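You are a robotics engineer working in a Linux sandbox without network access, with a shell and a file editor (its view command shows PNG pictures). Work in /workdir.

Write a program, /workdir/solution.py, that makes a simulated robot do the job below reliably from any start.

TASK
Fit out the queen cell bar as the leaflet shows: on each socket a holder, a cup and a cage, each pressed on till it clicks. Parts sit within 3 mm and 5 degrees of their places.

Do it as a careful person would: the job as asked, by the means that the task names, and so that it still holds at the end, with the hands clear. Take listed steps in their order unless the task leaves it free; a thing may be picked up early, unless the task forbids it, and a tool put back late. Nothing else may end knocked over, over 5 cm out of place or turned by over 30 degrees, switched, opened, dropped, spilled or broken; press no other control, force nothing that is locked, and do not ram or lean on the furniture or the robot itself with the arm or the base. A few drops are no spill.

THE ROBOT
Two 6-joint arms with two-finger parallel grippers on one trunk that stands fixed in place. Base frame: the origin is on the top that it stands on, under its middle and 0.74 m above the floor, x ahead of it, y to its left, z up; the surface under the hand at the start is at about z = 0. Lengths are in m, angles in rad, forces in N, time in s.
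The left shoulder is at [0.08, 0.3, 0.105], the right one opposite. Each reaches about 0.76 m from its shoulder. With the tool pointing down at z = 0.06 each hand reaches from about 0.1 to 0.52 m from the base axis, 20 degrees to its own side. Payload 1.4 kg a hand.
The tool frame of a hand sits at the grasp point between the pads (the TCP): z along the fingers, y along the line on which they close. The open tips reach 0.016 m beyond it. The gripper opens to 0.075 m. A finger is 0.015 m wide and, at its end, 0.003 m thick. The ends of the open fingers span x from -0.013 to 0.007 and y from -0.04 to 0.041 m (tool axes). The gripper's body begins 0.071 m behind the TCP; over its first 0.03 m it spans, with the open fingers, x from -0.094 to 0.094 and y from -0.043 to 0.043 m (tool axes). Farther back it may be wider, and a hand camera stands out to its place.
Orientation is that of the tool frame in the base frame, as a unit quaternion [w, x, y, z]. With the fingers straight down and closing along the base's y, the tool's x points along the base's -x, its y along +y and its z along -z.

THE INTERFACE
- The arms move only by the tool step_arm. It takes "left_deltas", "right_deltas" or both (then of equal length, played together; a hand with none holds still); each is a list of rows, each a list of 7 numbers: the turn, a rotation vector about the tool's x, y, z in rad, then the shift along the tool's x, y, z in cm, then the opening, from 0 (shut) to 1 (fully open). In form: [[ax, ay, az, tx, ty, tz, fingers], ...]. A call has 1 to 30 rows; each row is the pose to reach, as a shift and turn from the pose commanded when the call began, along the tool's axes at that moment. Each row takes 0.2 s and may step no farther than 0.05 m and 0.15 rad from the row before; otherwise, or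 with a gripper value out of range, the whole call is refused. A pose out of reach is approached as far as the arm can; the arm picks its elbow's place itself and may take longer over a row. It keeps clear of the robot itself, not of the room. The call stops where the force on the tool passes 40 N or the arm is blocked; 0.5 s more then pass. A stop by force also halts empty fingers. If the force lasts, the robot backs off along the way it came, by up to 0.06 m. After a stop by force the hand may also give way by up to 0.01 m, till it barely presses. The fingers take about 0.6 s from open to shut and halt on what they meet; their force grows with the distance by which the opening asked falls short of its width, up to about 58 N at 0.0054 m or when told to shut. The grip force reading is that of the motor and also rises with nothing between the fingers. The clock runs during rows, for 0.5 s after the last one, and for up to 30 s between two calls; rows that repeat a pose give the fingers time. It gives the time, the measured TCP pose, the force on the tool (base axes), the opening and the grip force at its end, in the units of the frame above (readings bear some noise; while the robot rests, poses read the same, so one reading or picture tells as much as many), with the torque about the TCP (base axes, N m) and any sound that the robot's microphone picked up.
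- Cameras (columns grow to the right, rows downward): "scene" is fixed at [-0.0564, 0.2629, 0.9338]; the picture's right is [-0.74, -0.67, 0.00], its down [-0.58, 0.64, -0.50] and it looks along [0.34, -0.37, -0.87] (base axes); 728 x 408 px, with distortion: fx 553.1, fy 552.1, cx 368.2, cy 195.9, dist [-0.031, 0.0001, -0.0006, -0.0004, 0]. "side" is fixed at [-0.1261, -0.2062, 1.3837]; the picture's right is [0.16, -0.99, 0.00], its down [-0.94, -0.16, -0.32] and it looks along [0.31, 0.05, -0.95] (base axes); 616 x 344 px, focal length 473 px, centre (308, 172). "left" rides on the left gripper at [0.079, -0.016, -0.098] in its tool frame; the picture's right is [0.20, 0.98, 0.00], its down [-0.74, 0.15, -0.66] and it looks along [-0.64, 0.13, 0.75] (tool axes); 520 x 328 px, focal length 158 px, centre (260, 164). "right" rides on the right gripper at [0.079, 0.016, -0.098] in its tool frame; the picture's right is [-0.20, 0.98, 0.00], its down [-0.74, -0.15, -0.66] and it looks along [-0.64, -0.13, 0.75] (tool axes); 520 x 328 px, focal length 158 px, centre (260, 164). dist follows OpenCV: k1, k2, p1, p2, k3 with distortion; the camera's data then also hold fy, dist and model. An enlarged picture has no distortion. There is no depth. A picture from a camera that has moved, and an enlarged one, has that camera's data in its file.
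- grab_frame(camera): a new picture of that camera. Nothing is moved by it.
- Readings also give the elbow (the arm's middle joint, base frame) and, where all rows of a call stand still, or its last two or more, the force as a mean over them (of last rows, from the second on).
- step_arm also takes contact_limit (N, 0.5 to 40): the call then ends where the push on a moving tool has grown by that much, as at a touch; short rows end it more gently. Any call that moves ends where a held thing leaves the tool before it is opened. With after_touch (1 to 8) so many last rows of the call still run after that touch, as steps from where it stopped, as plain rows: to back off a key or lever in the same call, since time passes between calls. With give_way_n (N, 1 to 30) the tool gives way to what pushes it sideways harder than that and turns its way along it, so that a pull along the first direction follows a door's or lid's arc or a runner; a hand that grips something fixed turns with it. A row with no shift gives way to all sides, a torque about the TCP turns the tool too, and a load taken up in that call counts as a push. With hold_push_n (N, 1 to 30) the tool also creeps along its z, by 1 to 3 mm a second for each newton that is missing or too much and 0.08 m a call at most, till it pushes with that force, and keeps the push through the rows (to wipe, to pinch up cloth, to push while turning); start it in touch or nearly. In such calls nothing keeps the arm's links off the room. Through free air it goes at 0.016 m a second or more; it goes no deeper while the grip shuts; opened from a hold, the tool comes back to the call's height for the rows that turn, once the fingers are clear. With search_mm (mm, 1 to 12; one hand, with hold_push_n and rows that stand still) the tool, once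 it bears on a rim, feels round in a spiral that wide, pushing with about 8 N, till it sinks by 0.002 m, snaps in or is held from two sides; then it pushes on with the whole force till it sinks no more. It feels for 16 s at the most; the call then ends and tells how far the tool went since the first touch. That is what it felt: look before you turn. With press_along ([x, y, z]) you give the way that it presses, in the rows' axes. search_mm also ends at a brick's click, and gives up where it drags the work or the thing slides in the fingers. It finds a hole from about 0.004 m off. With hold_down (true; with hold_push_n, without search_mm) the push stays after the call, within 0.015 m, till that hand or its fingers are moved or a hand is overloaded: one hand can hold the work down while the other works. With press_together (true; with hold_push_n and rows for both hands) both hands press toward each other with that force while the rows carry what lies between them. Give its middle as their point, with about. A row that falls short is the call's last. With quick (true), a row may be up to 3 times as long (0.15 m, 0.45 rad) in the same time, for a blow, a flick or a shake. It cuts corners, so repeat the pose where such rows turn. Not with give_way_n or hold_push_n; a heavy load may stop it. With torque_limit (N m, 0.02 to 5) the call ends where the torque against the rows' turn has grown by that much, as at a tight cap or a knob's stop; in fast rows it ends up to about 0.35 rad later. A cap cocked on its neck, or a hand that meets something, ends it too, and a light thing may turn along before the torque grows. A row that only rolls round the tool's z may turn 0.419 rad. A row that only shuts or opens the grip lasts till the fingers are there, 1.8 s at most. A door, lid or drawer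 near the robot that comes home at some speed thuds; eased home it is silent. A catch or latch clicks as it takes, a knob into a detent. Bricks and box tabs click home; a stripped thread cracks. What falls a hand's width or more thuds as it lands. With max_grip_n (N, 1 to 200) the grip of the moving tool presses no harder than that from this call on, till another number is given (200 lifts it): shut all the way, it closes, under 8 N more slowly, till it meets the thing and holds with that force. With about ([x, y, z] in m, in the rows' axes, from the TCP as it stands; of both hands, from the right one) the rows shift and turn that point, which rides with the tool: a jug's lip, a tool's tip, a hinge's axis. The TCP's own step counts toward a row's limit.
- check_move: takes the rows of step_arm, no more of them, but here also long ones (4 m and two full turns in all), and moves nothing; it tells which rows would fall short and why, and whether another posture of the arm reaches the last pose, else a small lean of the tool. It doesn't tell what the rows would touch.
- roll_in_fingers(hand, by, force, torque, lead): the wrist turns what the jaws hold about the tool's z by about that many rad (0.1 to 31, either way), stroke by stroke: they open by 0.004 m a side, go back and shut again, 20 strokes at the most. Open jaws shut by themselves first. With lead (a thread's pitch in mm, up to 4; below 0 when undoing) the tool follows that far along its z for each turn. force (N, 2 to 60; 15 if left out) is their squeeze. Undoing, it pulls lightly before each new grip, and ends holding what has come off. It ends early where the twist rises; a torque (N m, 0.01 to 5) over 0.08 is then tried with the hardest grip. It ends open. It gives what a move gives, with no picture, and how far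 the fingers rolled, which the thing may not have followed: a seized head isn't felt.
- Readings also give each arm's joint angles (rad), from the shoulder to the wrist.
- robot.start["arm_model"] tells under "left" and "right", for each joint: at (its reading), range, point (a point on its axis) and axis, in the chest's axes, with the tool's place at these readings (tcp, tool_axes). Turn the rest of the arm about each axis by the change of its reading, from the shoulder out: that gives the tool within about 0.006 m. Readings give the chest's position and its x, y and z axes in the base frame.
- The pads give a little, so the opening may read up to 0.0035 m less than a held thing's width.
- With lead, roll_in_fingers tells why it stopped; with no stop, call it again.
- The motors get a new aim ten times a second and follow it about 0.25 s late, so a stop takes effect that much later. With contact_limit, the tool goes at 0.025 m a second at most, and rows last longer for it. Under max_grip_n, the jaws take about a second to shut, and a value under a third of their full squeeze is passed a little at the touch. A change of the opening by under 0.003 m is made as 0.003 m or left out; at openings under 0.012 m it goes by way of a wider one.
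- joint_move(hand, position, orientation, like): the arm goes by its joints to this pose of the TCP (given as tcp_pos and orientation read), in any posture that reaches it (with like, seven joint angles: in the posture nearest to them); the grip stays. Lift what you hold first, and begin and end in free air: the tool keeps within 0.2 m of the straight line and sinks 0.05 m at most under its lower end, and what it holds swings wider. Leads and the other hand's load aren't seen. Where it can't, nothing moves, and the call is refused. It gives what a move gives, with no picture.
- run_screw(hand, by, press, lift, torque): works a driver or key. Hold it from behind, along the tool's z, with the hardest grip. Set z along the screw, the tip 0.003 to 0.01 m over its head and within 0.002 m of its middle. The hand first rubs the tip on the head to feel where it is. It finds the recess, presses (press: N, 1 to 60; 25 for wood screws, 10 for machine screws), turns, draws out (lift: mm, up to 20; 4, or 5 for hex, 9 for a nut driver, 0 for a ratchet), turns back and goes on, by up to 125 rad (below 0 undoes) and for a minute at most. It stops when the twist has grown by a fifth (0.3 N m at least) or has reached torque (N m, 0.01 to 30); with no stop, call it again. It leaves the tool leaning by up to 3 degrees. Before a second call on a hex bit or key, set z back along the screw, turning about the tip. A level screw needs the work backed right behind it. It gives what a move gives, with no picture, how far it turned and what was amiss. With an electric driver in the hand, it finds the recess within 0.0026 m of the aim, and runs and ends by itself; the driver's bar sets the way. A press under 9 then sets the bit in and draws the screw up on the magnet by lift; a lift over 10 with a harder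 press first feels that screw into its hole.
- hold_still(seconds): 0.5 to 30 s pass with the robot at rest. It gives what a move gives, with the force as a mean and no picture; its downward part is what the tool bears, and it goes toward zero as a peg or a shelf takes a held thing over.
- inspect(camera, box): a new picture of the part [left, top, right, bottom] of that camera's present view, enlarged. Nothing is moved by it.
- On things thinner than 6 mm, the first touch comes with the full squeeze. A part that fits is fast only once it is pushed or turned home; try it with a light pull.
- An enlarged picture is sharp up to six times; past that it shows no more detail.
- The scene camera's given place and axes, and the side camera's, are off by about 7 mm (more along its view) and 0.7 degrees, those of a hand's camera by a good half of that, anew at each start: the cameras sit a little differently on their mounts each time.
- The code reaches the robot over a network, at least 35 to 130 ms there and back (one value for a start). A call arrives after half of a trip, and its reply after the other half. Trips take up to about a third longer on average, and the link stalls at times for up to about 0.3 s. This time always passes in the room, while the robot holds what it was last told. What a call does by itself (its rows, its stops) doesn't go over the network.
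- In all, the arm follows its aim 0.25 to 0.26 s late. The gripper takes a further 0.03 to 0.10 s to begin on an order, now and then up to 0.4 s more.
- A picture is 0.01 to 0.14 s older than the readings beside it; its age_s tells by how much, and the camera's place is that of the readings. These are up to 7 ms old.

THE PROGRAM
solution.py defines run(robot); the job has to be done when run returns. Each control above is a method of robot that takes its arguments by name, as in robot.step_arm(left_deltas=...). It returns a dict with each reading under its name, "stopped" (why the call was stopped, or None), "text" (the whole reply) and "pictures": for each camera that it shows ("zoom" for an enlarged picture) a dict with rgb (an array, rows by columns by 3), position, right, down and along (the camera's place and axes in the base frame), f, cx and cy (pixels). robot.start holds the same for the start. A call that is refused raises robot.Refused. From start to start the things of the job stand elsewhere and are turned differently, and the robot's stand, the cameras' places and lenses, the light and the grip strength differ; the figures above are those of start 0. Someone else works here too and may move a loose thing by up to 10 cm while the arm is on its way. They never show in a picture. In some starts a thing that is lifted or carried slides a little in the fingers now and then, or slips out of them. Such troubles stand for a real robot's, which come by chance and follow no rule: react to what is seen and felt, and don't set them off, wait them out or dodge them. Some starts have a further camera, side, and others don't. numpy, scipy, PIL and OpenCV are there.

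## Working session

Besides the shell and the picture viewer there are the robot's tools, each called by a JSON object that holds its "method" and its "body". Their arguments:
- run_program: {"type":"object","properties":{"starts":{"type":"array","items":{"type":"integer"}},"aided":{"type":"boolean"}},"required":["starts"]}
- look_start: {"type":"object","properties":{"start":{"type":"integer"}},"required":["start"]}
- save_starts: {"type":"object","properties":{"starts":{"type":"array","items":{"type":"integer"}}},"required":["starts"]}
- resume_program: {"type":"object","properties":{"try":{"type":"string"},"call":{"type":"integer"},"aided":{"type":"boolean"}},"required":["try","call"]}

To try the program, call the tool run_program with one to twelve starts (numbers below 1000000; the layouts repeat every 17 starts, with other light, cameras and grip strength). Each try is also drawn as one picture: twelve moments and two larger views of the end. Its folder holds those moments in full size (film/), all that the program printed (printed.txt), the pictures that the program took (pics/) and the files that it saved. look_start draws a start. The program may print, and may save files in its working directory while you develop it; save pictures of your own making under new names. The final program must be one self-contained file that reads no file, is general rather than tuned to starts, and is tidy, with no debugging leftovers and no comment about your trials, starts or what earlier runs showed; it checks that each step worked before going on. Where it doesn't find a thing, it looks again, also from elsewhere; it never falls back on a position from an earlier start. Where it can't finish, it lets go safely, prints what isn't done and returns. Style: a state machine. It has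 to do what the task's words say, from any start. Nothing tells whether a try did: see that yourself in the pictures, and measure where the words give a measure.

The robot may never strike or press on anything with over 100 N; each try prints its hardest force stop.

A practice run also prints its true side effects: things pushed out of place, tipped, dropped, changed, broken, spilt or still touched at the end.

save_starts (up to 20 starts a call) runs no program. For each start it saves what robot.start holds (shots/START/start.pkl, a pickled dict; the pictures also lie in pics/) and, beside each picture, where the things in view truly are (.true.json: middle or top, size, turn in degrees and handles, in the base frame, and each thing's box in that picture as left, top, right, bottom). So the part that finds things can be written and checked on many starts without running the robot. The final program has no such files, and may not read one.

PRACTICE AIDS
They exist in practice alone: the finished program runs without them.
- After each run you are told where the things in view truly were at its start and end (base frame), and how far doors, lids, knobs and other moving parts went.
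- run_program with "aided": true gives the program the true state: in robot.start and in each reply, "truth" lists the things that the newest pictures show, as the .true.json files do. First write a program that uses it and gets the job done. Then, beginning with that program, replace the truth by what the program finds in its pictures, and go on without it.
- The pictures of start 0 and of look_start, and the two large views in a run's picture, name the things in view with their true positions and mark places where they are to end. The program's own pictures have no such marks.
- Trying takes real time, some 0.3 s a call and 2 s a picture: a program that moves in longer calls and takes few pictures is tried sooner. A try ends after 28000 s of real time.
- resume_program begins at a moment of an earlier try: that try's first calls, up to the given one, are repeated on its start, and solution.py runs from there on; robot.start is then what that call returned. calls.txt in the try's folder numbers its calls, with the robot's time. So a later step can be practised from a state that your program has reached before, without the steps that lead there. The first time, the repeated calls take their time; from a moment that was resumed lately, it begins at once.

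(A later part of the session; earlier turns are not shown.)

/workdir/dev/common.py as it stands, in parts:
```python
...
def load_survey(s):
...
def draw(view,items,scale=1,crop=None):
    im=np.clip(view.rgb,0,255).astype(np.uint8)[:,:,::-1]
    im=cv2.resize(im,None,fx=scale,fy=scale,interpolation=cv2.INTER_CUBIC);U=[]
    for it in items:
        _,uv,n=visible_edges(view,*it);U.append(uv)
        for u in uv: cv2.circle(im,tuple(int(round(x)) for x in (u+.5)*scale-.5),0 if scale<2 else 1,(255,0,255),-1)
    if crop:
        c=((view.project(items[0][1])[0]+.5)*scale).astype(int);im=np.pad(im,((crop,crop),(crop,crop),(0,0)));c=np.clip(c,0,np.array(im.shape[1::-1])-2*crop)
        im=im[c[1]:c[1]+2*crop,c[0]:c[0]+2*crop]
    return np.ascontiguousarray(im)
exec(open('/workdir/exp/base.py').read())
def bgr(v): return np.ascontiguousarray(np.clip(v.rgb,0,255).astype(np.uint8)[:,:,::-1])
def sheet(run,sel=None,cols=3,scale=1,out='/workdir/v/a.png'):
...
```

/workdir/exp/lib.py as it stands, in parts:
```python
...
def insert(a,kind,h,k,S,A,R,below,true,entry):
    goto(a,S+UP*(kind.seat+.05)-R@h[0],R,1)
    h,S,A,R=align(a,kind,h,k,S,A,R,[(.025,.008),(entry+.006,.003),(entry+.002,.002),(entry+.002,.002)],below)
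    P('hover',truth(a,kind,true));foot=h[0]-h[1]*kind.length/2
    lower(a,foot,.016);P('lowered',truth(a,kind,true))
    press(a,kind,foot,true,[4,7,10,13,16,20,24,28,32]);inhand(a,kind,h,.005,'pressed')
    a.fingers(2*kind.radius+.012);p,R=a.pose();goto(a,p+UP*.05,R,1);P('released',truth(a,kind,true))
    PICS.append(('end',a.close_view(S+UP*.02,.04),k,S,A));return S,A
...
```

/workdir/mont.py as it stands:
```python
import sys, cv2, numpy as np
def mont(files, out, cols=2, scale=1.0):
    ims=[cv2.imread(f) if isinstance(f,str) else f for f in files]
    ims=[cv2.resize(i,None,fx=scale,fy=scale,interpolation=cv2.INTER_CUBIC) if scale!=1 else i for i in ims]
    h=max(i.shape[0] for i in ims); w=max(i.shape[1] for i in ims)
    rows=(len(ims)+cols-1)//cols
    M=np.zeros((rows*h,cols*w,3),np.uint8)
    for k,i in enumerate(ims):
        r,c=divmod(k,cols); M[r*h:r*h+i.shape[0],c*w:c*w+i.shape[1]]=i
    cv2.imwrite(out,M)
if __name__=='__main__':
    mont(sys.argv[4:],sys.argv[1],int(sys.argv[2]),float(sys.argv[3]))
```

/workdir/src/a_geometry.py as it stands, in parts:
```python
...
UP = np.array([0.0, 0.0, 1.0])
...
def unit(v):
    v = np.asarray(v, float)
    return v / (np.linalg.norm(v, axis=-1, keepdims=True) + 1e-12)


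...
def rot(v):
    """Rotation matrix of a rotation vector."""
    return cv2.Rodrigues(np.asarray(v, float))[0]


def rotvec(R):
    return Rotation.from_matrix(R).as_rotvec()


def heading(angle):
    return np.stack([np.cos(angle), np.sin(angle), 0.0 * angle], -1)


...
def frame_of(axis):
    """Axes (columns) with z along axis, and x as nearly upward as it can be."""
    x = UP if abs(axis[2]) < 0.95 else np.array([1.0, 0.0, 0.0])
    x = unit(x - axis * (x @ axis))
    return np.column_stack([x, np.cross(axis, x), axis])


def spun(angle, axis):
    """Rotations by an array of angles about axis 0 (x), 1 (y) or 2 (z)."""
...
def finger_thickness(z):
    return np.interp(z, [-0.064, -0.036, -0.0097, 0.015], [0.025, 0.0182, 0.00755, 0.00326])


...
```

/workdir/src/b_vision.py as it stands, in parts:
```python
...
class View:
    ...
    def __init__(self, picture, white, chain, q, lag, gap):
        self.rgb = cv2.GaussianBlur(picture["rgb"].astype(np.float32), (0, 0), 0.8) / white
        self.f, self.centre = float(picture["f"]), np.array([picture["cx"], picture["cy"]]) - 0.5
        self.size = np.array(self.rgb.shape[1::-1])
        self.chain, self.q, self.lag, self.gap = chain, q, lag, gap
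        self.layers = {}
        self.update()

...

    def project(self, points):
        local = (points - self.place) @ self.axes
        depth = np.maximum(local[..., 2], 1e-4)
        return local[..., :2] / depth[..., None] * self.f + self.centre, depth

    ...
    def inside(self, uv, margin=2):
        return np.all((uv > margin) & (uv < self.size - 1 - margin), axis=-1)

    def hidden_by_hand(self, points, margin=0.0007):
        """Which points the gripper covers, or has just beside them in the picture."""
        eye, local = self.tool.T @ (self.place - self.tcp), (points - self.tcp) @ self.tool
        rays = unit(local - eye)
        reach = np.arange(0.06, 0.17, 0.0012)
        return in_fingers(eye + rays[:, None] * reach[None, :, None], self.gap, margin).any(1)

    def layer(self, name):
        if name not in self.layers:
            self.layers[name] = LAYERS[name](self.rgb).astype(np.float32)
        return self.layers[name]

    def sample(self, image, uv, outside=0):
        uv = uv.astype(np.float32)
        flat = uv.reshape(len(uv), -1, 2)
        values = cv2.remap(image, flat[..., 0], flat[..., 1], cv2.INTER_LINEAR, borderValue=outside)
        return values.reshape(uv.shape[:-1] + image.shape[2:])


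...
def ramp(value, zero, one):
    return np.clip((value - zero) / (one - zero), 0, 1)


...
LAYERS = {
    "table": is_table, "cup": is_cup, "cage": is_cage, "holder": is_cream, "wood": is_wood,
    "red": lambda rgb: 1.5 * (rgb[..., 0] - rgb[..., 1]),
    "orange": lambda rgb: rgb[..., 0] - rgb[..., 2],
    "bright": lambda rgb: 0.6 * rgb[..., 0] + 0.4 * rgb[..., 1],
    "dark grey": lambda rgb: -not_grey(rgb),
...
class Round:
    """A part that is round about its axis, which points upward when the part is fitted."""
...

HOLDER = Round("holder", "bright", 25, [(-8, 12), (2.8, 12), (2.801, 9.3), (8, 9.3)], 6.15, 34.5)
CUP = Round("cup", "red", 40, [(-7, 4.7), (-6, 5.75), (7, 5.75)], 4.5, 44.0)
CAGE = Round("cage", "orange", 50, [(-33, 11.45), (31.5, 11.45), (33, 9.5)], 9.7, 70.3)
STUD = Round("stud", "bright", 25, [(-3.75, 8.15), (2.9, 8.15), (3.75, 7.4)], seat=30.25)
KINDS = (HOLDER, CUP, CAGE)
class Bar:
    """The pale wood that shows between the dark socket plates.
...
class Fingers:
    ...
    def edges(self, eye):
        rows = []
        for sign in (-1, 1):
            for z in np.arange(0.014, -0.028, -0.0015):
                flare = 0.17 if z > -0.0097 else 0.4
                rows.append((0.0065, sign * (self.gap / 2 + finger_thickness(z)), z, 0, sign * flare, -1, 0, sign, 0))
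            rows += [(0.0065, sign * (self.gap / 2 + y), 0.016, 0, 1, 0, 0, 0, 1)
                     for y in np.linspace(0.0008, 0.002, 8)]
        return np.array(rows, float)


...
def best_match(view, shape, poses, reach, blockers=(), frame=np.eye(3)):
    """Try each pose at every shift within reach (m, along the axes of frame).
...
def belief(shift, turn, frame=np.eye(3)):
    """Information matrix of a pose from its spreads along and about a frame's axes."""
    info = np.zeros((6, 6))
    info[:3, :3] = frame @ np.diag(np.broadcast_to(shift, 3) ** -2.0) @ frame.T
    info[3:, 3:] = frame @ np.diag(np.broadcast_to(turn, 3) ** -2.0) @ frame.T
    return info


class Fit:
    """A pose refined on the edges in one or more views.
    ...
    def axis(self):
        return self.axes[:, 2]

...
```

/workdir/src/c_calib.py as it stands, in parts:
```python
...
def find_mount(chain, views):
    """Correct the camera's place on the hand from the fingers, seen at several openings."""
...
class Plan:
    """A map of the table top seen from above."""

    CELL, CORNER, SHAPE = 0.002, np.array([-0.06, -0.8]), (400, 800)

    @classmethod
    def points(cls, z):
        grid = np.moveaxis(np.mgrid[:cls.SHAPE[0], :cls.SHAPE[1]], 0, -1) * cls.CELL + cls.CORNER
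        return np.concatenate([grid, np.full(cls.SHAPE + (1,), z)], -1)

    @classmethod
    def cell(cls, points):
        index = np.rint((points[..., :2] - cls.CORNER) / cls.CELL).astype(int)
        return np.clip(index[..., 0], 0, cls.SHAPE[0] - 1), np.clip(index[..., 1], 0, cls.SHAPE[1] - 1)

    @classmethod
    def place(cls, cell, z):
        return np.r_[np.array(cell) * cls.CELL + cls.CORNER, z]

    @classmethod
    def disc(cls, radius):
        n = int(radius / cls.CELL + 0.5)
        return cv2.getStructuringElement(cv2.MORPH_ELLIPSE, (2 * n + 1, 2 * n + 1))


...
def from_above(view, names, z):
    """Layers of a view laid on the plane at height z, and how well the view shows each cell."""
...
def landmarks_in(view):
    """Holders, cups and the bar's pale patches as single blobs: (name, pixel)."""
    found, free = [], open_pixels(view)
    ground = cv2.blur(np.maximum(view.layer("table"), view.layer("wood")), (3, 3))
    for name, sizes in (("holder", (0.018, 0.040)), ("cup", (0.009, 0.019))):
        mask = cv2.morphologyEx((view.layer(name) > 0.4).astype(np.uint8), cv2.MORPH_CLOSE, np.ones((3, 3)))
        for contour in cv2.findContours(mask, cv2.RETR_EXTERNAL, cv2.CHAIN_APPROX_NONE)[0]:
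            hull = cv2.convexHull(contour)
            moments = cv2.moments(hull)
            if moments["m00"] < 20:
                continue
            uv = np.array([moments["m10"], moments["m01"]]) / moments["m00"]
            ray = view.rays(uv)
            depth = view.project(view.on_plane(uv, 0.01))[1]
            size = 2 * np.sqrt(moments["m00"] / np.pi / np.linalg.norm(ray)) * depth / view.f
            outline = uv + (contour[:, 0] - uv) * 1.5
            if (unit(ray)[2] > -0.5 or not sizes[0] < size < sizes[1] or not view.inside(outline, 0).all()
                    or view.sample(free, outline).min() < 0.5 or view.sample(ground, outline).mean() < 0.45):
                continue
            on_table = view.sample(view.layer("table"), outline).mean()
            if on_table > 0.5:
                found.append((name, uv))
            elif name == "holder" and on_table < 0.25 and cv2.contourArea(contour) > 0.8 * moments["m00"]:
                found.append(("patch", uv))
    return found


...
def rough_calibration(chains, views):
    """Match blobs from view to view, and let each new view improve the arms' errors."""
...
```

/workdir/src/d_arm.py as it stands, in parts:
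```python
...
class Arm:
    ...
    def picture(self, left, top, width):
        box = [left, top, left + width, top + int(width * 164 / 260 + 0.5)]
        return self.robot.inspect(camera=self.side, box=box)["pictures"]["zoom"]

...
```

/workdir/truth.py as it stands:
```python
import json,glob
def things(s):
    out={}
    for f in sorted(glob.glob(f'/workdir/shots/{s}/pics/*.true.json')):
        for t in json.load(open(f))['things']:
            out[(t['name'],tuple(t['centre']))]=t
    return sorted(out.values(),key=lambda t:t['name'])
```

```bash
cd /workdir && for d in runs/007_start*; do ls -la --time-style=full-iso $d | awk '{print $7,$9}' | tr '\n' ' '; echo $d; done; tail -3 runs/007_start0/calls.txt; ls -la --time-style=full-iso runs/007_start0/pics | sed -n '4p;$p';  ls -la --time-style=full-iso runs/007_start15/pics | sed -n '4p;$p'; python3 - <<'E'
import sys; sys.path.insert(0,'/workdir')
from truth import things
import numpy as np
names=set()
for s in range(17):
    T=things(s)
    for t in T: names.add(t['name'])
    L=[t for t in T if 'leaflet' in t['name']]
    out=[]
    for t in T:
        if not t['name'].endswith(('holder','cup','cage')): out.append('%s %s %s %s'%(t['name'],t['centre'],t.get('yaw',t.get('turn')),t.get('size')))
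    print(s,out)
print(T[0])
E
```

```text
  00:13:56.737924219 . 00:42:16.749847874 .. 00:00:00.000000000 calls.txt 00:13:56.717924220 film 00:00:00.000000000 film.png 00:13:52.605924405 log.pkl 00:13:52.560931538 pics 00:13:39.151452961 printed.txt 00:13:14.204148093 solution.py runs/007_start0
  00:13:56.305924239 . 00:42:16.749847874 .. 00:00:00.000000000 calls.txt 00:13:56.293924239 film 00:00:00.000000000 film.png 00:13:52.429924413 log.pkl 00:13:52.374524793 pics 00:13:39.653924986 printed.txt 00:13:16.031215514 solution.py runs/007_start1
  00:13:54.113924337 . 00:42:16.749847874 .. 00:00:00.000000000 calls.txt 00:13:54.097924338 film 00:00:00.000000000 film.png 00:13:50.177924514 log.pkl 00:13:50.125786759 pics 00:13:38.305925047 printed.txt 00:13:14.834490971 solution.py runs/007_start11
  00:13:48.645924583 . 00:42:16.749847874 .. 00:00:00.000000000 calls.txt 00:13:48.629924583 film 00:00:00.000000000 film.png 00:13:44.513924768 log.pkl 00:13:44.463173774 pics 00:13:30.209925411 printed.txt 00:13:04.975230693 solution.py runs/007_start14
  00:13:47.521924633 . 00:42:16.749847874 .. 00:00:00.000000000 calls.txt 00:13:47.501924634 film 00:00:00.000000000 film.png 00:13:43.437924816 log.pkl 00:13:43.364785005 pics 00:13:29.453925445 printed.txt 00:13:04.328817209 solution.py runs/007_start15
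  00:13:48.867702865 . 00:42:16.749847874 .. 00:00:00.000000000 calls.txt 00:13:48.846152900 film 00:00:00.000000000 film.png 00:13:44.833924754 log.pkl 00:13:44.768307355 pics 00:13:30.521177897 printed.txt 00:13:04.578632439 solution.py runs/007_start3
  00:13:54.777924307 . 00:42:16.749847874 .. 00:00:00.000000000 calls.txt 00:13:54.761924308 film 00:00:00.000000000 film.png 00:13:50.965924478 log.pkl 00:13:50.916253848 pics 00:13:38.341925045 printed.txt 00:13:14.956936940 solution.py runs/007_start4
  00:13:46.325924687 . 00:42:16.749847874 .. 00:00:00.000000000 calls.txt 00:13:46.309924688 film 00:00:00.000000000 film.png 00:13:41.945924883 log.pkl 00:13:41.817012095 pics 00:13:27.653925525 printed.txt 00:13:03.326781116 solution.py runs/007_start7
103 62.5 s inspect
104 63.6 s joint_move
105 63.8 s grab_frame
-rw-r--r-- 1 agent agent    198 1970-01-01 00:00:00.000000000 +0000 000_left.json
-rw-r--r-- 1 agent agent 503769 1970-01-01 00:00:00.000000000 +0000 117_scene.png
-rw-r--r-- 1 agent agent    199 1970-01-01 00:00:00.000000000 +0000 000_left.json
-rw-r--r-- 1 agent agent 470436 1970-01-01 00:00:00.000000000 +0000 116_scene.png
0 ['leaflet [0.612, -0.244, 0.133] -97.0 [0.42, 0.193, 0.265]']
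1 ['leaflet [0.601, -0.235, 0.133] -96.0 [0.42, 0.193, 0.265]']
2 ['cell bar [0.235, -0.23, 0.024] -90.0 [0.336, 0.024, 0.02]']
3 ['enamel mug [0.56, 0.27, 0.04] -60.0 [0.118, 0.086, 0.08]']
4 ['cell bar [0.235, -0.18, 0.024] -90.0 [0.336, 0.024, 0.02]']
5 ['leaflet [0.599, -0.174, 0.133] -97.0 [0.42, 0.193, 0.265]']
6 ['cell bar [0.235, -0.18, 0.024] -90.0 [0.336, 0.024, 0.02]']
7 ['cell bar [0.235, 0.17, 0.024] -90.0 [0.336, 0.024, 0.02]']
8 ['leaflet [0.605, 0.065, 0.133] -94.0 [0.42, 0.193, 0.265]']
9 ['cell bar [0.235, -0.13, 0.024] -90.0 [0.336, 0.024, 0.02]']
10 ['enamel mug [0.61, 0.32, 0.04] -60.0 [0.118, 0.086, 0.08]']
11 ['cell bar [0.235, -0.23, 0.024] -90.0 [0.336, 0.024, 0.02]', 'leaflet [0.615, -0.325, 0.133] -91.0 [0.42, 0.193, 0.265]']
12 ['enamel mug [0.61, 0.32, 0.04] -60.0 [0.118, 0.086, 0.08]', 'leaflet [0.551, -0.238, 0.133] -90.0 [0.42, 0.193, 0.265]']
13 ['leaflet [0.589, -0.239, 0.133] -87.0 [0.42, 0.193, 0.265]']
14 ['leaflet [0.535, 0.099, 0.133] -86.0 [0.42, 0.193, 0.265]']
15 ['leaflet [0.556, -0.17, 0.133] -92.0 [0.42, 0.193, 0.265]']
16 ['leaflet [0.581, -0.348, 0.133] -101.0 [0.42, 0.193, 0.265]']
{'name': 'cell cage', 'centre': [0.138, -0.473, 0.012], 'size': [0.023, 0.023, 0.066], 'yaw': -142.0, 'tilt': 90, 'foot_top_z': [-0.002, 0.025], 'box': [403, 208, 424, 228]}
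```

```bash
cd /workdir && python3 - <<'E'
s=open('src/a_geometry.py').read()
s=s.replace("[-0.064, -0.036, -0.0097, 0.015], [0.025, 0.0182, 0.00755, 0.00326]","[-0.064, -0.036, -0.0103, 0.015], [0.025, 0.018, 0.00765, 0.00326]")
open('src/a_geometry.py','w').write(s)
s=open('src/b_vision.py').read()
s=s.replace("if z > -0.0097 else","if z > -0.0103 else").replace("sign * (self.gap / 2 + y), 0.016,","sign * (self.gap / 2 + y), 0.0162,")
s=s.replace('''        self.rgb = cv2.GaussianBlur(picture["rgb"].astype(np.float32), (0, 0), 0.8) / white
''','''        self.pixels, self.white = picture["rgb"], white
''').replace("np.array(self.rgb.shape[1::-1])","np.array(self.pixels.shape[1::-1])")
s=s.replace('''            self.layers[name] = LAYERS[name](self.rgb).astype(np.float32)
''','''            if name == "rgb":
                image = cv2.GaussianBlur(self.pixels.astype(np.float32), (0, 0), 0.8) / self.white
            else:
                image = LAYERS[name](self.layer("rgb"))
            self.layers[name] = image.astype(np.float32)
''')
s=s.replace('''HOLDER = Round("holder", "bright", 25, [(-8, 12), (2.8, 12), (2.801, 9.3), (8, 9.3)], 6.15, 34.5)
CUP = Round("cup", "red", 40, [(-7, 4.7), (-6, 5.75), (7, 5.75)], 4.5, 44.0)
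CAGE = Round("cage", "orange", 50, [(-33, 11.45), (31.5, 11.45), (33, 9.5)], 9.7, 70.3)''','''HOLDER = Round("holder", "bright", 25, [(-8, 11.8), (2.8, 11.8), (2.801, 9.2), (8, 9.2)], 6.1, 35.0)
CUP = Round("cup", "red", 40, [(-7.2, 4.85), (-6.2, 5.9), (7.2, 5.9)], 4.5, 45.0)
CAGE = Round("cage", "orange", 50, [(-33, 11.45), (31.5, 11.45), (33, 9.5)], 9.7, 70.8)''')
open('src/b_vision.py','w').write(s)
s=open('dev/common.py').read()
s=s.replace("np.clip(view.rgb,","np.clip(view.layer('rgb'),").replace("np.clip(v.rgb,","np.clip(v.layer('rgb'),")
open('dev/common.py','w').write(s)
E
cd dev && cat > t7.py <<'E'
from common import *
ims=[]
for s in map(int,sys.argv[1:]):
    chains,views,gv=load_survey(s)
    for h,ch in chains.items(): find_mount(ch,gv[h])
    rough_calibration(list(chains.values()),views)
    S=0;W=0;F=0;B=0;WB=0;RGB=0
    for v in views:
        L,q=from_above(v,['cup','cage','holder','rgb'],.008);S=S+np.dstack(L[:3])*q[...,None];W=W+q;RGB=RGB+L[3]*q[...,None]
        L,q=from_above(v,['table'],0);F=np.maximum(F,L[0]*(q>.02))
    a=(RGB/(W[...,None]+1e-3))[...,::-1];b=S/(W[...,None]+1e-3)*255;b=b[...,::-1]+(1-F[...,None])*60
    ims+=[np.clip(x[::-1,::-1],0,255).astype(np.uint8) for x in(a,b)]
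mont(ims,'/workdir/v/a.png',2,1)
E
python3 t7.py 0 1 3 14
```

```text
(no output)
```

View /workdir/v/a.png

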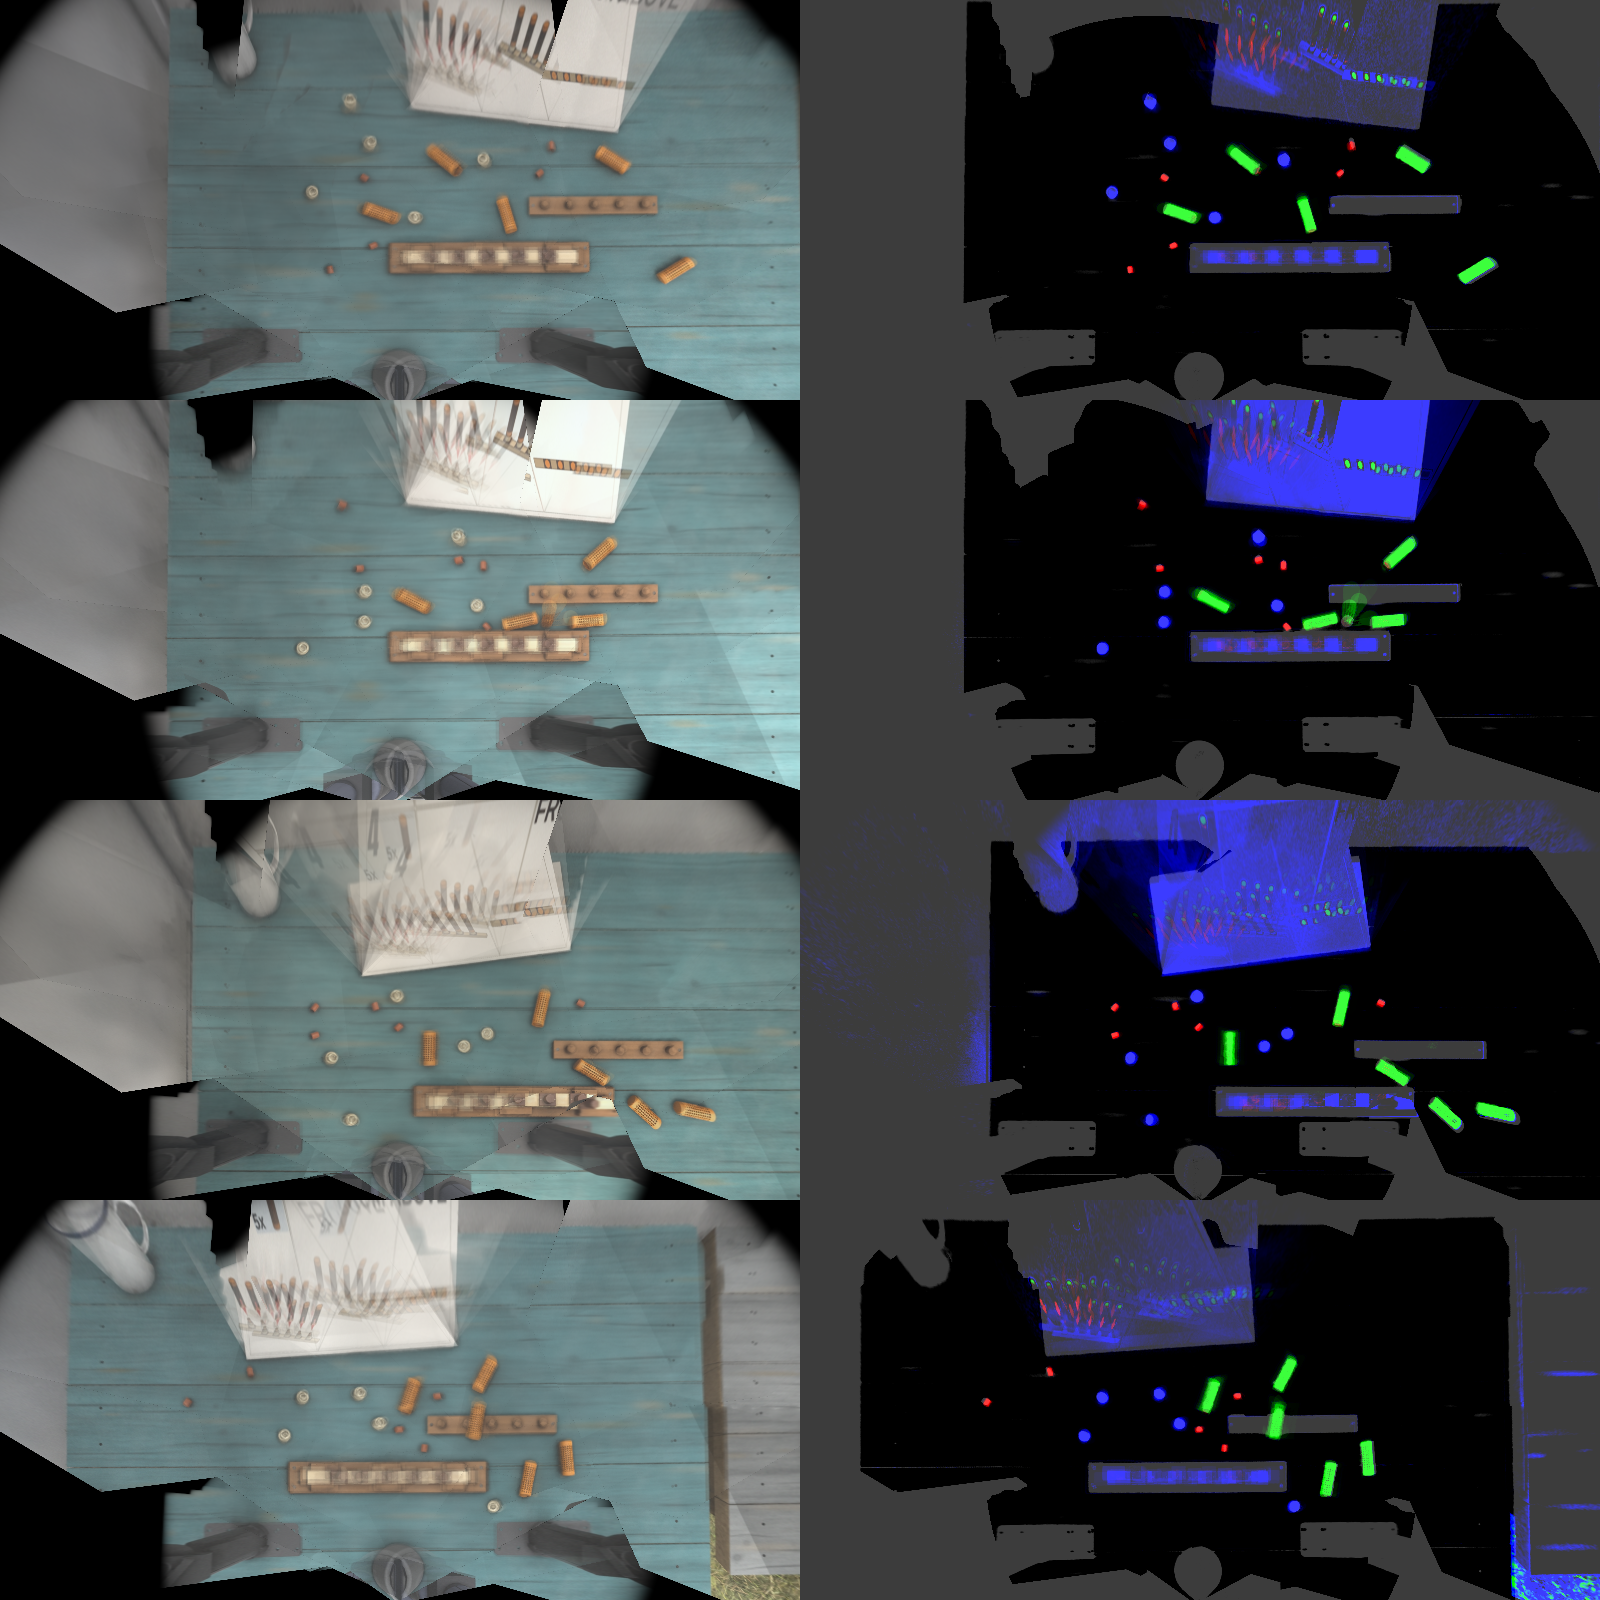

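```bash
cd /workdir && cat > src/e_finding.py <<'E'


# ---------------------------------------------------------------- finding the bar and the parts

class Mosaic:
    """What a set of views shows of the table, laid on the plan."""

    def __init__(self, views):
        self.views, self.qualities = views, []
        self.free = np.zeros(Plan.SHAPE, np.float32)
        colours, pale, weights = 0.0, 0.0, np.full((2,) + Plan.SHAPE, 1e-3, np.float32)
        for view in views:
            layers, quality = from_above(view, [kind.name for kind in KINDS], 0.008)
            colours, weights[0] = colours + quality * np.array(layers), weights[0] + quality
            self.qualities.append((255 * quality).astype(np.uint8))
            layers, quality = from_above(view, ["holder"], Bar.TOP)
            pale, weights[1] = pale + quality * layers[0], weights[1] + quality
            layers, quality = from_above(view, ["table"], 0.0)
            self.free = np.maximum(self.free, layers[0] * (quality > 0.02))
            view.layers.clear()
        self.colours, self.pale = dict(zip(KINDS, colours / weights[0])), pale / weights[1]

    def views_of(self, point, count):
        """The views that show a point best."""
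        merits = [quality[Plan.cell(point)] / np.linalg.norm(view.place - point)
                  for view, quality in zip(self.views, self.qualities)]
        return [self.views[k].around(point) for k in np.argsort(merits)[::-1][:count] if merits[k] > 0]

    def bar(self):
        """The bar's fit, from its row of pale patches with table on either side; or None."""
        best = (0.0, None, None)
        for angle in np.radians(np.arange(-180, 0, 3)):
            along, across = stencil(angle, 0.19)
            gaps = np.abs(along % Bar.PITCH - Bar.PITCH / 2) < Bar.PITCH / 2 - Bar.PLATE
            patches = gaps & (along < Bar.HALF_LENGTH) & (across < Bar.HALF_WIDTH)
            dark = ~patches & (along < 0.19) & (across < 0.024)
            score = mean_under(self.pale, patches / patches.sum() - 1.5 * dark / dark.sum())
            cell = np.unravel_index(score.argmax(), Plan.SHAPE)
            if score[cell] > best[0]:
                best = (score[cell], Plan.place(cell, Bar.TOP), spun(angle, 2))
        if best[0] < 0.15:
            return None
        views = sorted(self.views, key=lambda view: np.linalg.norm(view.place - best[1]))[:5]
        fit = Fit(views, Bar(), best[1], best[2], belief([0.006, 0.006, 0.003], [0.003, 0.003, 0.05]), reach=0.004)
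        for view in views:
            view.layers.clear()
        return fit if fit.support > 0.3 else None

    def candidates(self, kind):
        """Places of the right colour and size for a kind of part, with the way that it may lie."""
        colour, found = self.colours[kind].copy(), []
        shapes = [(0.0, 0.0)] + [(a, kind.length / 2) for a in np.radians(np.arange(0, 180, 10)) if kind is CAGE]
        scores = []
        for angle, half in shapes:
            along, across = stencil(angle, half + kind.radius + 0.012)
            beyond = np.maximum(along - half, across - kind.radius) if half else np.hypot(along, across) - kind.radius
            inner, ring = beyond < -0.001, (beyond > 0.004) & (beyond < 0.011)
            scores.append(mean_under(colour, inner / inner.sum() - 1.5 * ring / ring.sum())
                          + 0.2 * mean_under(self.free, ring / ring.sum()) - 0.2 * (kind is CAGE and not half))
        which, score = np.argmax(scores, 0), np.max(scores, 0)
        while score.max() > 0.4 and len(found) < 14:
            cell = np.unravel_index(score.argmax(), Plan.SHAPE)
            angle, half = shapes[which[cell]]
            found.append((Plan.place(cell, 0.0), angle if half else None))
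            Plan.draw(score, found[-1][0], heading(angle) * half, kind.radius + 0.004, 0)
        return found

    def parts(self, kind):
        """The fits of the parts of a kind, the surest first."""
        fits = []
        for place, angle in self.candidates(kind):
            views = self.views_of(place + UP * kind.radius, 4)
            fit = views and recognise(views, kind, place, 0.004, angle)
            if fit and all(np.linalg.norm(fit.centre - other.centre) > 1.5 * kind.radius for other in fits):
                fits.append(fit)
        return fits


def stencil(angle, radius):
    """Distances along and across a line through the middle of a square of plan cells."""
    n = int(radius / Plan.CELL + 0.5)
    x, y = np.mgrid[-n:n + 1, -n:n + 1] * Plan.CELL
    return np.abs(x * np.cos(angle) + y * np.sin(angle)), np.abs(y * np.cos(angle) - x * np.sin(angle))


def mean_under(image, weights):
    return cv2.filter2D(image, -1, weights.astype(np.float32), borderType=cv2.BORDER_CONSTANT)


def recognise(views, kind, place, reach, angle=None, blockers=()):
    """Fit a part that rests near place, standing or lying; None if there is none."""
    ground = place * [1, 1, 0] + UP * max(0.0, place[2] - kind.length / 2)
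    full = np.arange(0, (2 if kind is HOLDER else 1) * np.pi, np.pi / 12)
    angles = full if angle is None else angle + np.array([0.0, -0.15, 0.15])
    groups = [[(ground + UP * kind.length / 2, frame_of(sign * UP)) for sign in ((1, -1) if kind is HOLDER else (1,))],
              [(ground + UP * kind.radius, frame_of(heading(a))) for a in angles]]
    fits = []
    for lying, poses in enumerate(groups):
        score, centre, axes = best_match(views[0], kind, poses, [reach, reach, 0.004], blockers)
        if lying and kind is CAGE:
            poses = [(centre + UP * abs(slope) * 0.03, axes @ rot([turn, slope, 0]))
                     for turn in (0, -0.08, 0.08) for slope in (0, -0.1, 0.1, -0.22, 0.22)]
            score, centre, axes = best_match(views[0], kind, poses, 0.004, blockers)
        if score > 0.2:
            fit = settle(views, kind, centre, axes, blockers)
            fits.append((fit.support + score, fit))
    fit = max(fits, key=lambda pair: pair[0], default=(0, None))[1]
    if fit is None or fit.support < 0.5 or colour_share(views[0], kind, fit.centre, fit.axis) < 0.3:
        return None
    if kind is not HOLDER and top_evidence(views, kind, fit.centre, fit.axis) < 0:
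        fit = settle(views, kind, fit.centre, frame_of(-fit.axis), blockers)
    return fit


def settle(views, kind, centre, axes, blockers):
    """Refine the pose of a part at rest, which keeps its slope more surely than its heading."""
    slope = 0.06 if kind is CAGE else 0.03
    return Fit(views, kind, centre, axes, belief(0.005, [slope, slope, 0.2]), blockers)


def colour_share(view, kind, centre, axis):
    """How much of a part's middle has the part's colour in a view."""
    spread = np.mgrid[-2:3, -2:3].reshape(2, -1).T / 2
    sideways = unit(np.cross(axis, centre - view.place))
    points = centre + spread @ [0.35 * kind.length * axis, 0.7 * kind.radius * sideways]
    points = points[~view.hidden_by_hand(points)]
    return view.sample(view.layer(kind.name), view.project(points)[0]).mean() if len(points) else 0.0


def end_face(view, kind, centre, axis):
    """Which end faces the camera (1: the top), how large it shows, and how hollow it looks."""
    end = np.sign((view.place - centre) @ axis)
    middle = centre + axis * end * kind.length / 2
    ring = heading(np.arange(0, 2 * np.pi, np.pi / 12)) @ frame_of(axis).T
    radii = np.r_[np.array([0.25, 0.5, 0.75]) * kind.bore, (kind.bore + kind.radius) / 2 - 0.0001]
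    points = (middle + radii[:, None, None] * ring).reshape(-1, 3)
    uv, depth = view.project(points)
    shown = (view.inside(uv) & ~view.hidden_by_hand(points)).reshape(4, -1)
    if shown[:3].mean() < 0.5:
        return end, 0.0, 0.0
    light = np.log(view.sample(view.layer("rgb")[..., 0].copy(), uv) + 1).reshape(4, -1)
    size = kind.bore * view.f / depth.mean() * abs(unit(view.place - middle) @ axis)
    return end, size, float(np.ptp(np.percentile(light[:3][shown[:3]], [8, 92])))


def top_evidence(views, kind, centre, axis):
    """Positive if axis points to the part's top: a cup's open end, a cage's closed one."""
    total = 0.0
    for view in views:
        end, size, hollow = end_face(view, kind, centre, axis)
        total += end * ramp(size, 1.5, 8.0) * np.clip(hollow / 0.13 - 1, -1, 1)
    return total if kind is CUP else -total
E
python3 - <<'E'
s=open('/workdir/src/c_calib.py').read()
s=s.replace('''    @classmethod
    def disc(cls, radius):''','''    @classmethod
    def draw(cls, image, centre, half, radius, value):
        """Fill the cells within radius of the line from centre - half to centre + half."""
        ends = [tuple(int(i) for i in np.rint((end[:2] - cls.CORNER) / cls.CELL)[::-1])
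                for end in (centre - half, centre + half)]
        cv2.line(image, *ends, value, int(2 * radius / cls.CELL + 0.5))

    @classmethod
    def disc(cls, radius):''')
open('/workdir/src/c_calib.py','w').write(s)
s=open('/workdir/src/b_vision.py').read()
s=s.replace('''    def project(self, points):''','''    def around(self, point, margin=0.055):
        """The part of this view that lies within margin (m) of a point."""
        uv, depth = self.project(point)
        pad = 1.3 * margin * self.f / depth
        low = np.clip(uv - pad, 0, self.size - 8).astype(int)
        high = np.clip(uv + pad, low + 8, self.size).astype(int)
        part = copy.copy(self)
        part.pixels, part.layers = self.pixels[low[1]:high[1], low[0]:high[0]], {}
        part.centre, part.size = self.centre - low, high - low
        return part

    def project(self, points):''')
open('/workdir/src/b_vision.py','w').write(s)
s=open('/workdir/src/a_geometry.py').read()
s="import copy\n\n"+s
open('/workdir/src/a_geometry.py','w').write(s)
s=open('/workdir/src/c_calib.py').read()
s=s.replace('''                found.append(("patch", uv))
    return found''','''                found.append(("patch", uv))
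    view.layers.clear()
    return found''')
open('/workdir/src/c_calib.py','w').write(s)
E
cd dev && cat > t8.py <<'E'
from common import *
import resource
ims=[]
for s in map(int,sys.argv[1:]):
    chains,views,gv=load_survey(s)
    for h,ch in chains.items(): find_mount(ch,gv[h])
    rough_calibration(list(chains.values()),views)
    t=time.time();M=Mosaic(views);t1=time.time();b=M.bar();t2=time.time();T=things(s)
    print(s,'bar',b.centre*1e3,np.degrees(rotvec(b.axes)),'%.2f'%b.support,'t %.1f %.1f'%(t1-t,t2-t1))
    for kind in KINDS:
        t=time.time();F=M.parts(kind);X=np.array([t['centre'] for t in T if t['name'].endswith(kind.name)]);e=[]
        for f in F:
            d=X-f.centre;d=d[np.linalg.norm(d,axis=1).argmin()];vs=M.views_of(f.centre,4)
            e.append('(%.0f,%.0f,%.0f|%.2f az%.2f c%.2f e%.1f)'%(*d*1e3,f.support,f.axis[2],colour_share(vs[0],kind,f.centre,f.axis),top_evidence(vs,kind,f.centre,f.axis)))
        print('  ',kind.name,len(M.candidates(kind)),len(F),'t%.1f'%(time.time()-t),*e)
print(resource.getrusage(0).ru_maxrss/1e3)
E
python3 t8.py 0 1 3 4 7 11 14 15
```

```text
0 bar [ 223.65 -180.19   23.09] [  0.41   0.41 -89.95] 0.55 t 2.0 0.9
   holder 13 5 t4.7 (12,-1,0|0.62 az1.00 c1.00 e-2.8) (12,-1,3|0.66 az1.00 c0.97 e-2.2) (13,-2,1|0.56 az1.00 c0.72 e-3.4) (14,-1,1|0.58 az1.00 c0.98 e-1.9) (13,-2,2|0.73 az1.00 c0.78 e-0.9)
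   cup 5 5 t1.0 (12,-1,-0|0.67 az0.01 c0.99 e0.1) (13,-2,-0|0.52 az0.01 c0.87 e0.0) (11,-1,2|0.60 az-0.05 c1.00 e0.4) (13,-2,2|0.85 az-0.04 c0.79 e0.1) (12,-2,4|0.62 az0.03 c1.00 e1.0)
   cage 6 4 t2.7 (8,-0,1|0.92 az-0.00 c0.98 e0.7) (11,-2,4|0.59 az-0.00 c1.00 e0.5) (12,-0,3|0.62 az0.01 c1.00 e0.3) (13,-1,2|0.56 az0.00 c1.00 e2.4)
1 bar [ 245.86 -180.1    23.77] [  0.43   0.43 -89.72] 0.56 t 1.9 0.8
   holder 11 5 t5.1 (-10,-0,-0|0.50 az1.00 c1.00 e-3.3) (-9,-1,-1|0.73 az1.00 c0.98 e-4.0) (-10,-2,-1|0.76 az1.00 c1.00 e-3.4) (-9,-2,-1|0.74 az1.00 c1.00 e-3.2) (-9,-1,0|0.61 az1.00 c0.99 e-1.8)
   cup 6 5 t1.1 (-7,-2,-2|0.60 az0.00 c1.00 e0.7) (-10,-1,1|0.56 az0.03 c0.86 e0.3) (-10,-1,-0|0.61 az-0.00 c0.82 e0.1) (-11,-1,1|0.47 az0.00 c1.00 e0.4) (-9,-3,1|0.67 az0.08 c0.79 e0.1)
   cage 4 4 t2.4 (-13,-2,2|0.67 az0.00 c0.94 e2.6) (-10,-3,-1|0.71 az0.01 c0.99 e0.6) (-12,-1,0|0.61 az0.07 c0.56 e1.0) (-10,-0,0|0.49 az-0.08 c0.83 e0.7)
3 bar [ 135.43 -227.81   26.4 ] [ -0.18  -0.07 -90.41] 0.80 t 2.1 0.9
   holder 10 6 t3.6 (0,-1,5|0.53 az-1.00 c1.00 e3.7) (-1,-1,0|0.71 az1.00 c1.00 e-3.9) (-2,-1,1|0.67 az1.00 c1.00 e-3.6) (-1,-0,1|0.84 az1.00 c1.00 e-2.8) (-2,-2,-1|0.64 az1.00 c1.00 e-3.6) (139,237,2|0.59 az1.00 c0.99 e0.0)
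   cup 5 5 t1.2 (1,-0,3|0.65 az0.02 c1.00 e0.1) (-2,0,0|0.57 az-0.01 c1.00 e0.6) (-2,-0,0|0.93 az-0.01 c0.99 e0.4) (-3,-1,1|0.83 az0.04 c0.99 e0.3) (-2,0,3|0.66 az0.06 c1.00 e-0.1)
   cage 6 4 t2.8 (2,1,0|0.81 az-0.03 c0.98 e1.0) (-0,-0,3|0.69 az0.03 c0.97 e0.7) (2,1,2|1.00 az0.03 c0.98 e0.2) (-2,-1,-0|0.76 az-0.02 c0.96 e-0.0)
4 bar [ 219.47 -182.22   23.01] [  0.2    0.27 -90.3 ] 0.77 t 2.1 1.0
   holder 12 5 t5.9 (14,4,-0|0.58 az1.00 c1.00 e-3.9) (15,3,-2|0.72 az1.00 c1.00 e-3.7) (16,5,-0|0.77 az1.00 c0.99 e-2.5) (17,6,1|0.73 az1.00 c0.92 e-2.0) (16,7,3|0.58 az1.00 c0.87 e-1.7)
   cup 5 5 t1.1 (17,3,2|0.66 az-0.02 c1.00 e0.0) (14,5,1|0.77 az0.02 c0.93 e0.1) (16,3,-1|0.64 az-0.00 c1.00 e0.2) (14,5,-0|0.71 az0.07 c1.00 e0.4) (17,4,1|0.82 az0.03 c0.77 e0.2)
   cage 8 3 t2.7 (17,3,1|0.85 az0.03 c0.98 e0.8) (18,2,0|0.70 az-0.05 c0.98 e0.8) (16,5,2|0.95 az0.00 c1.00 e0.8)
7 bar [238.01 163.95  24.08] [ -0.47  -0.54 -90.25] 0.73 t 2.1 0.9
   holder 12 5 t5.3 (-3,6,-1|0.69 az1.00 c0.75 e-3.3) (-4,6,2|0.76 az1.00 c0.89 e-2.4) (-5,7,3|0.80 az1.00 c0.98 e-1.8) (-5,6,2|0.60 az1.00 c0.91 e-1.2) (-6,6,2|0.59 az1.00 c0.90 e-0.8)
   cup 11 5 t1.5 (-3,7,-1|0.80 az0.03 c1.00 e0.2) (-4,7,1|0.57 az-0.02 c1.00 e0.1) (-5,7,0|0.99 az0.06 c0.68 e0.1) (-3,8,3|0.71 az-0.00 c0.90 e0.3) (-6,5,0|1.00 az0.01 c0.93 e0.2)
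   cage 11 1 t3.1 (-3,8,1|0.70 az0.04 c0.86 e0.5)
11 bar [ 236.31 -226.     24.88] [ -0.1   -0.01 -89.87] 0.64 t 2.7 1.0
   holder 12 4 t4.7 (-1,-3,2|0.73 az1.00 c1.00 e-2.3) (-1,-4,1|0.65 az1.00 c0.91 e-2.3) (-0,-5,-0|0.71 az1.00 c1.00 e-2.7) (-1,-3,-2|0.75 az1.00 c0.90 e-3.3)
   cup 6 3 t1.0 (-2,-4,2|0.58 az-0.03 c1.00 e0.1) (-2,-4,3|0.75 az0.02 c1.00 e0.5) (-0,-4,1|0.76 az0.04 c1.00 e0.5)
   cage 5 2 t1.9 (0,-3,-2|0.53 az-0.02 c0.98 e1.3) (-1,-3,0|0.88 az-0.01 c0.90 e0.1)
14 bar [184.53  23.56  23.55] [  0.05   0.07 -89.71] 0.59 t 2.1 1.0
   holder 8 4 t2.5 (0,-3,1|0.62 az1.00 c0.98 e-4.0) (-1,-3,-0|0.59 az1.00 c0.96 e-3.6) (1,-4,1|0.62 az1.00 c0.99 e-3.3) (0,-3,1|0.61 az1.00 c0.96 e-3.0)
   cup 5 4 t1.0 (-0,-4,2|0.68 az0.00 c1.00 e0.0) (1,-5,1|0.51 az-0.00 c0.90 e0.3) (-1,-6,4|0.63 az0.06 c1.00 e0.9) (1,-4,2|0.67 az0.02 c1.00 e0.2)
   cage 5 4 t3.2 (-2,-5,5|0.57 az0.02 c0.98 e0.8) (-3,-2,8|0.56 az-0.02 c0.55 e0.4) (0,-4,0|0.62 az0.01 c0.89 e1.6) (-1,-5,4|0.67 az-0.00 c0.89 e0.0)
15 bar [ 185.13 -134.63   24.26] [  0.1    0.13 -90.46] 0.82 t 2.2 1.0
   holder 12 5 t4.5 (-2,6,1|0.67 az1.00 c0.92 e-3.6) (0,6,0|0.80 az1.00 c0.99 e-2.5) (-2,6,2|0.68 az1.00 c0.79 e-3.5) (1,6,3|0.66 az1.00 c0.99 e-2.5) (3,10,-1|0.58 az1.00 c0.92 e-0.2)
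   cup 5 4 t1.0 (-2,5,-1|0.86 az0.03 c0.89 e0.2) (-0,5,1|0.74 az-0.05 c1.00 e0.0) (-1,7,2|0.55 az-0.05 c1.00 e0.2) (0,7,1|0.87 az0.02 c0.96 e0.3)
   cage 8 5 t3.0 (3,5,2|0.79 az-0.05 c0.99 e0.2) (1,6,1|0.89 az0.00 c1.00 e0.1) (1,6,5|0.72 az0.00 c0.98 e0.6) (-1,6,3|0.56 az-0.01 c0.97 e0.7) (1,5,1|0.54 az0.06 c0.83 e0.2)
298.196
```

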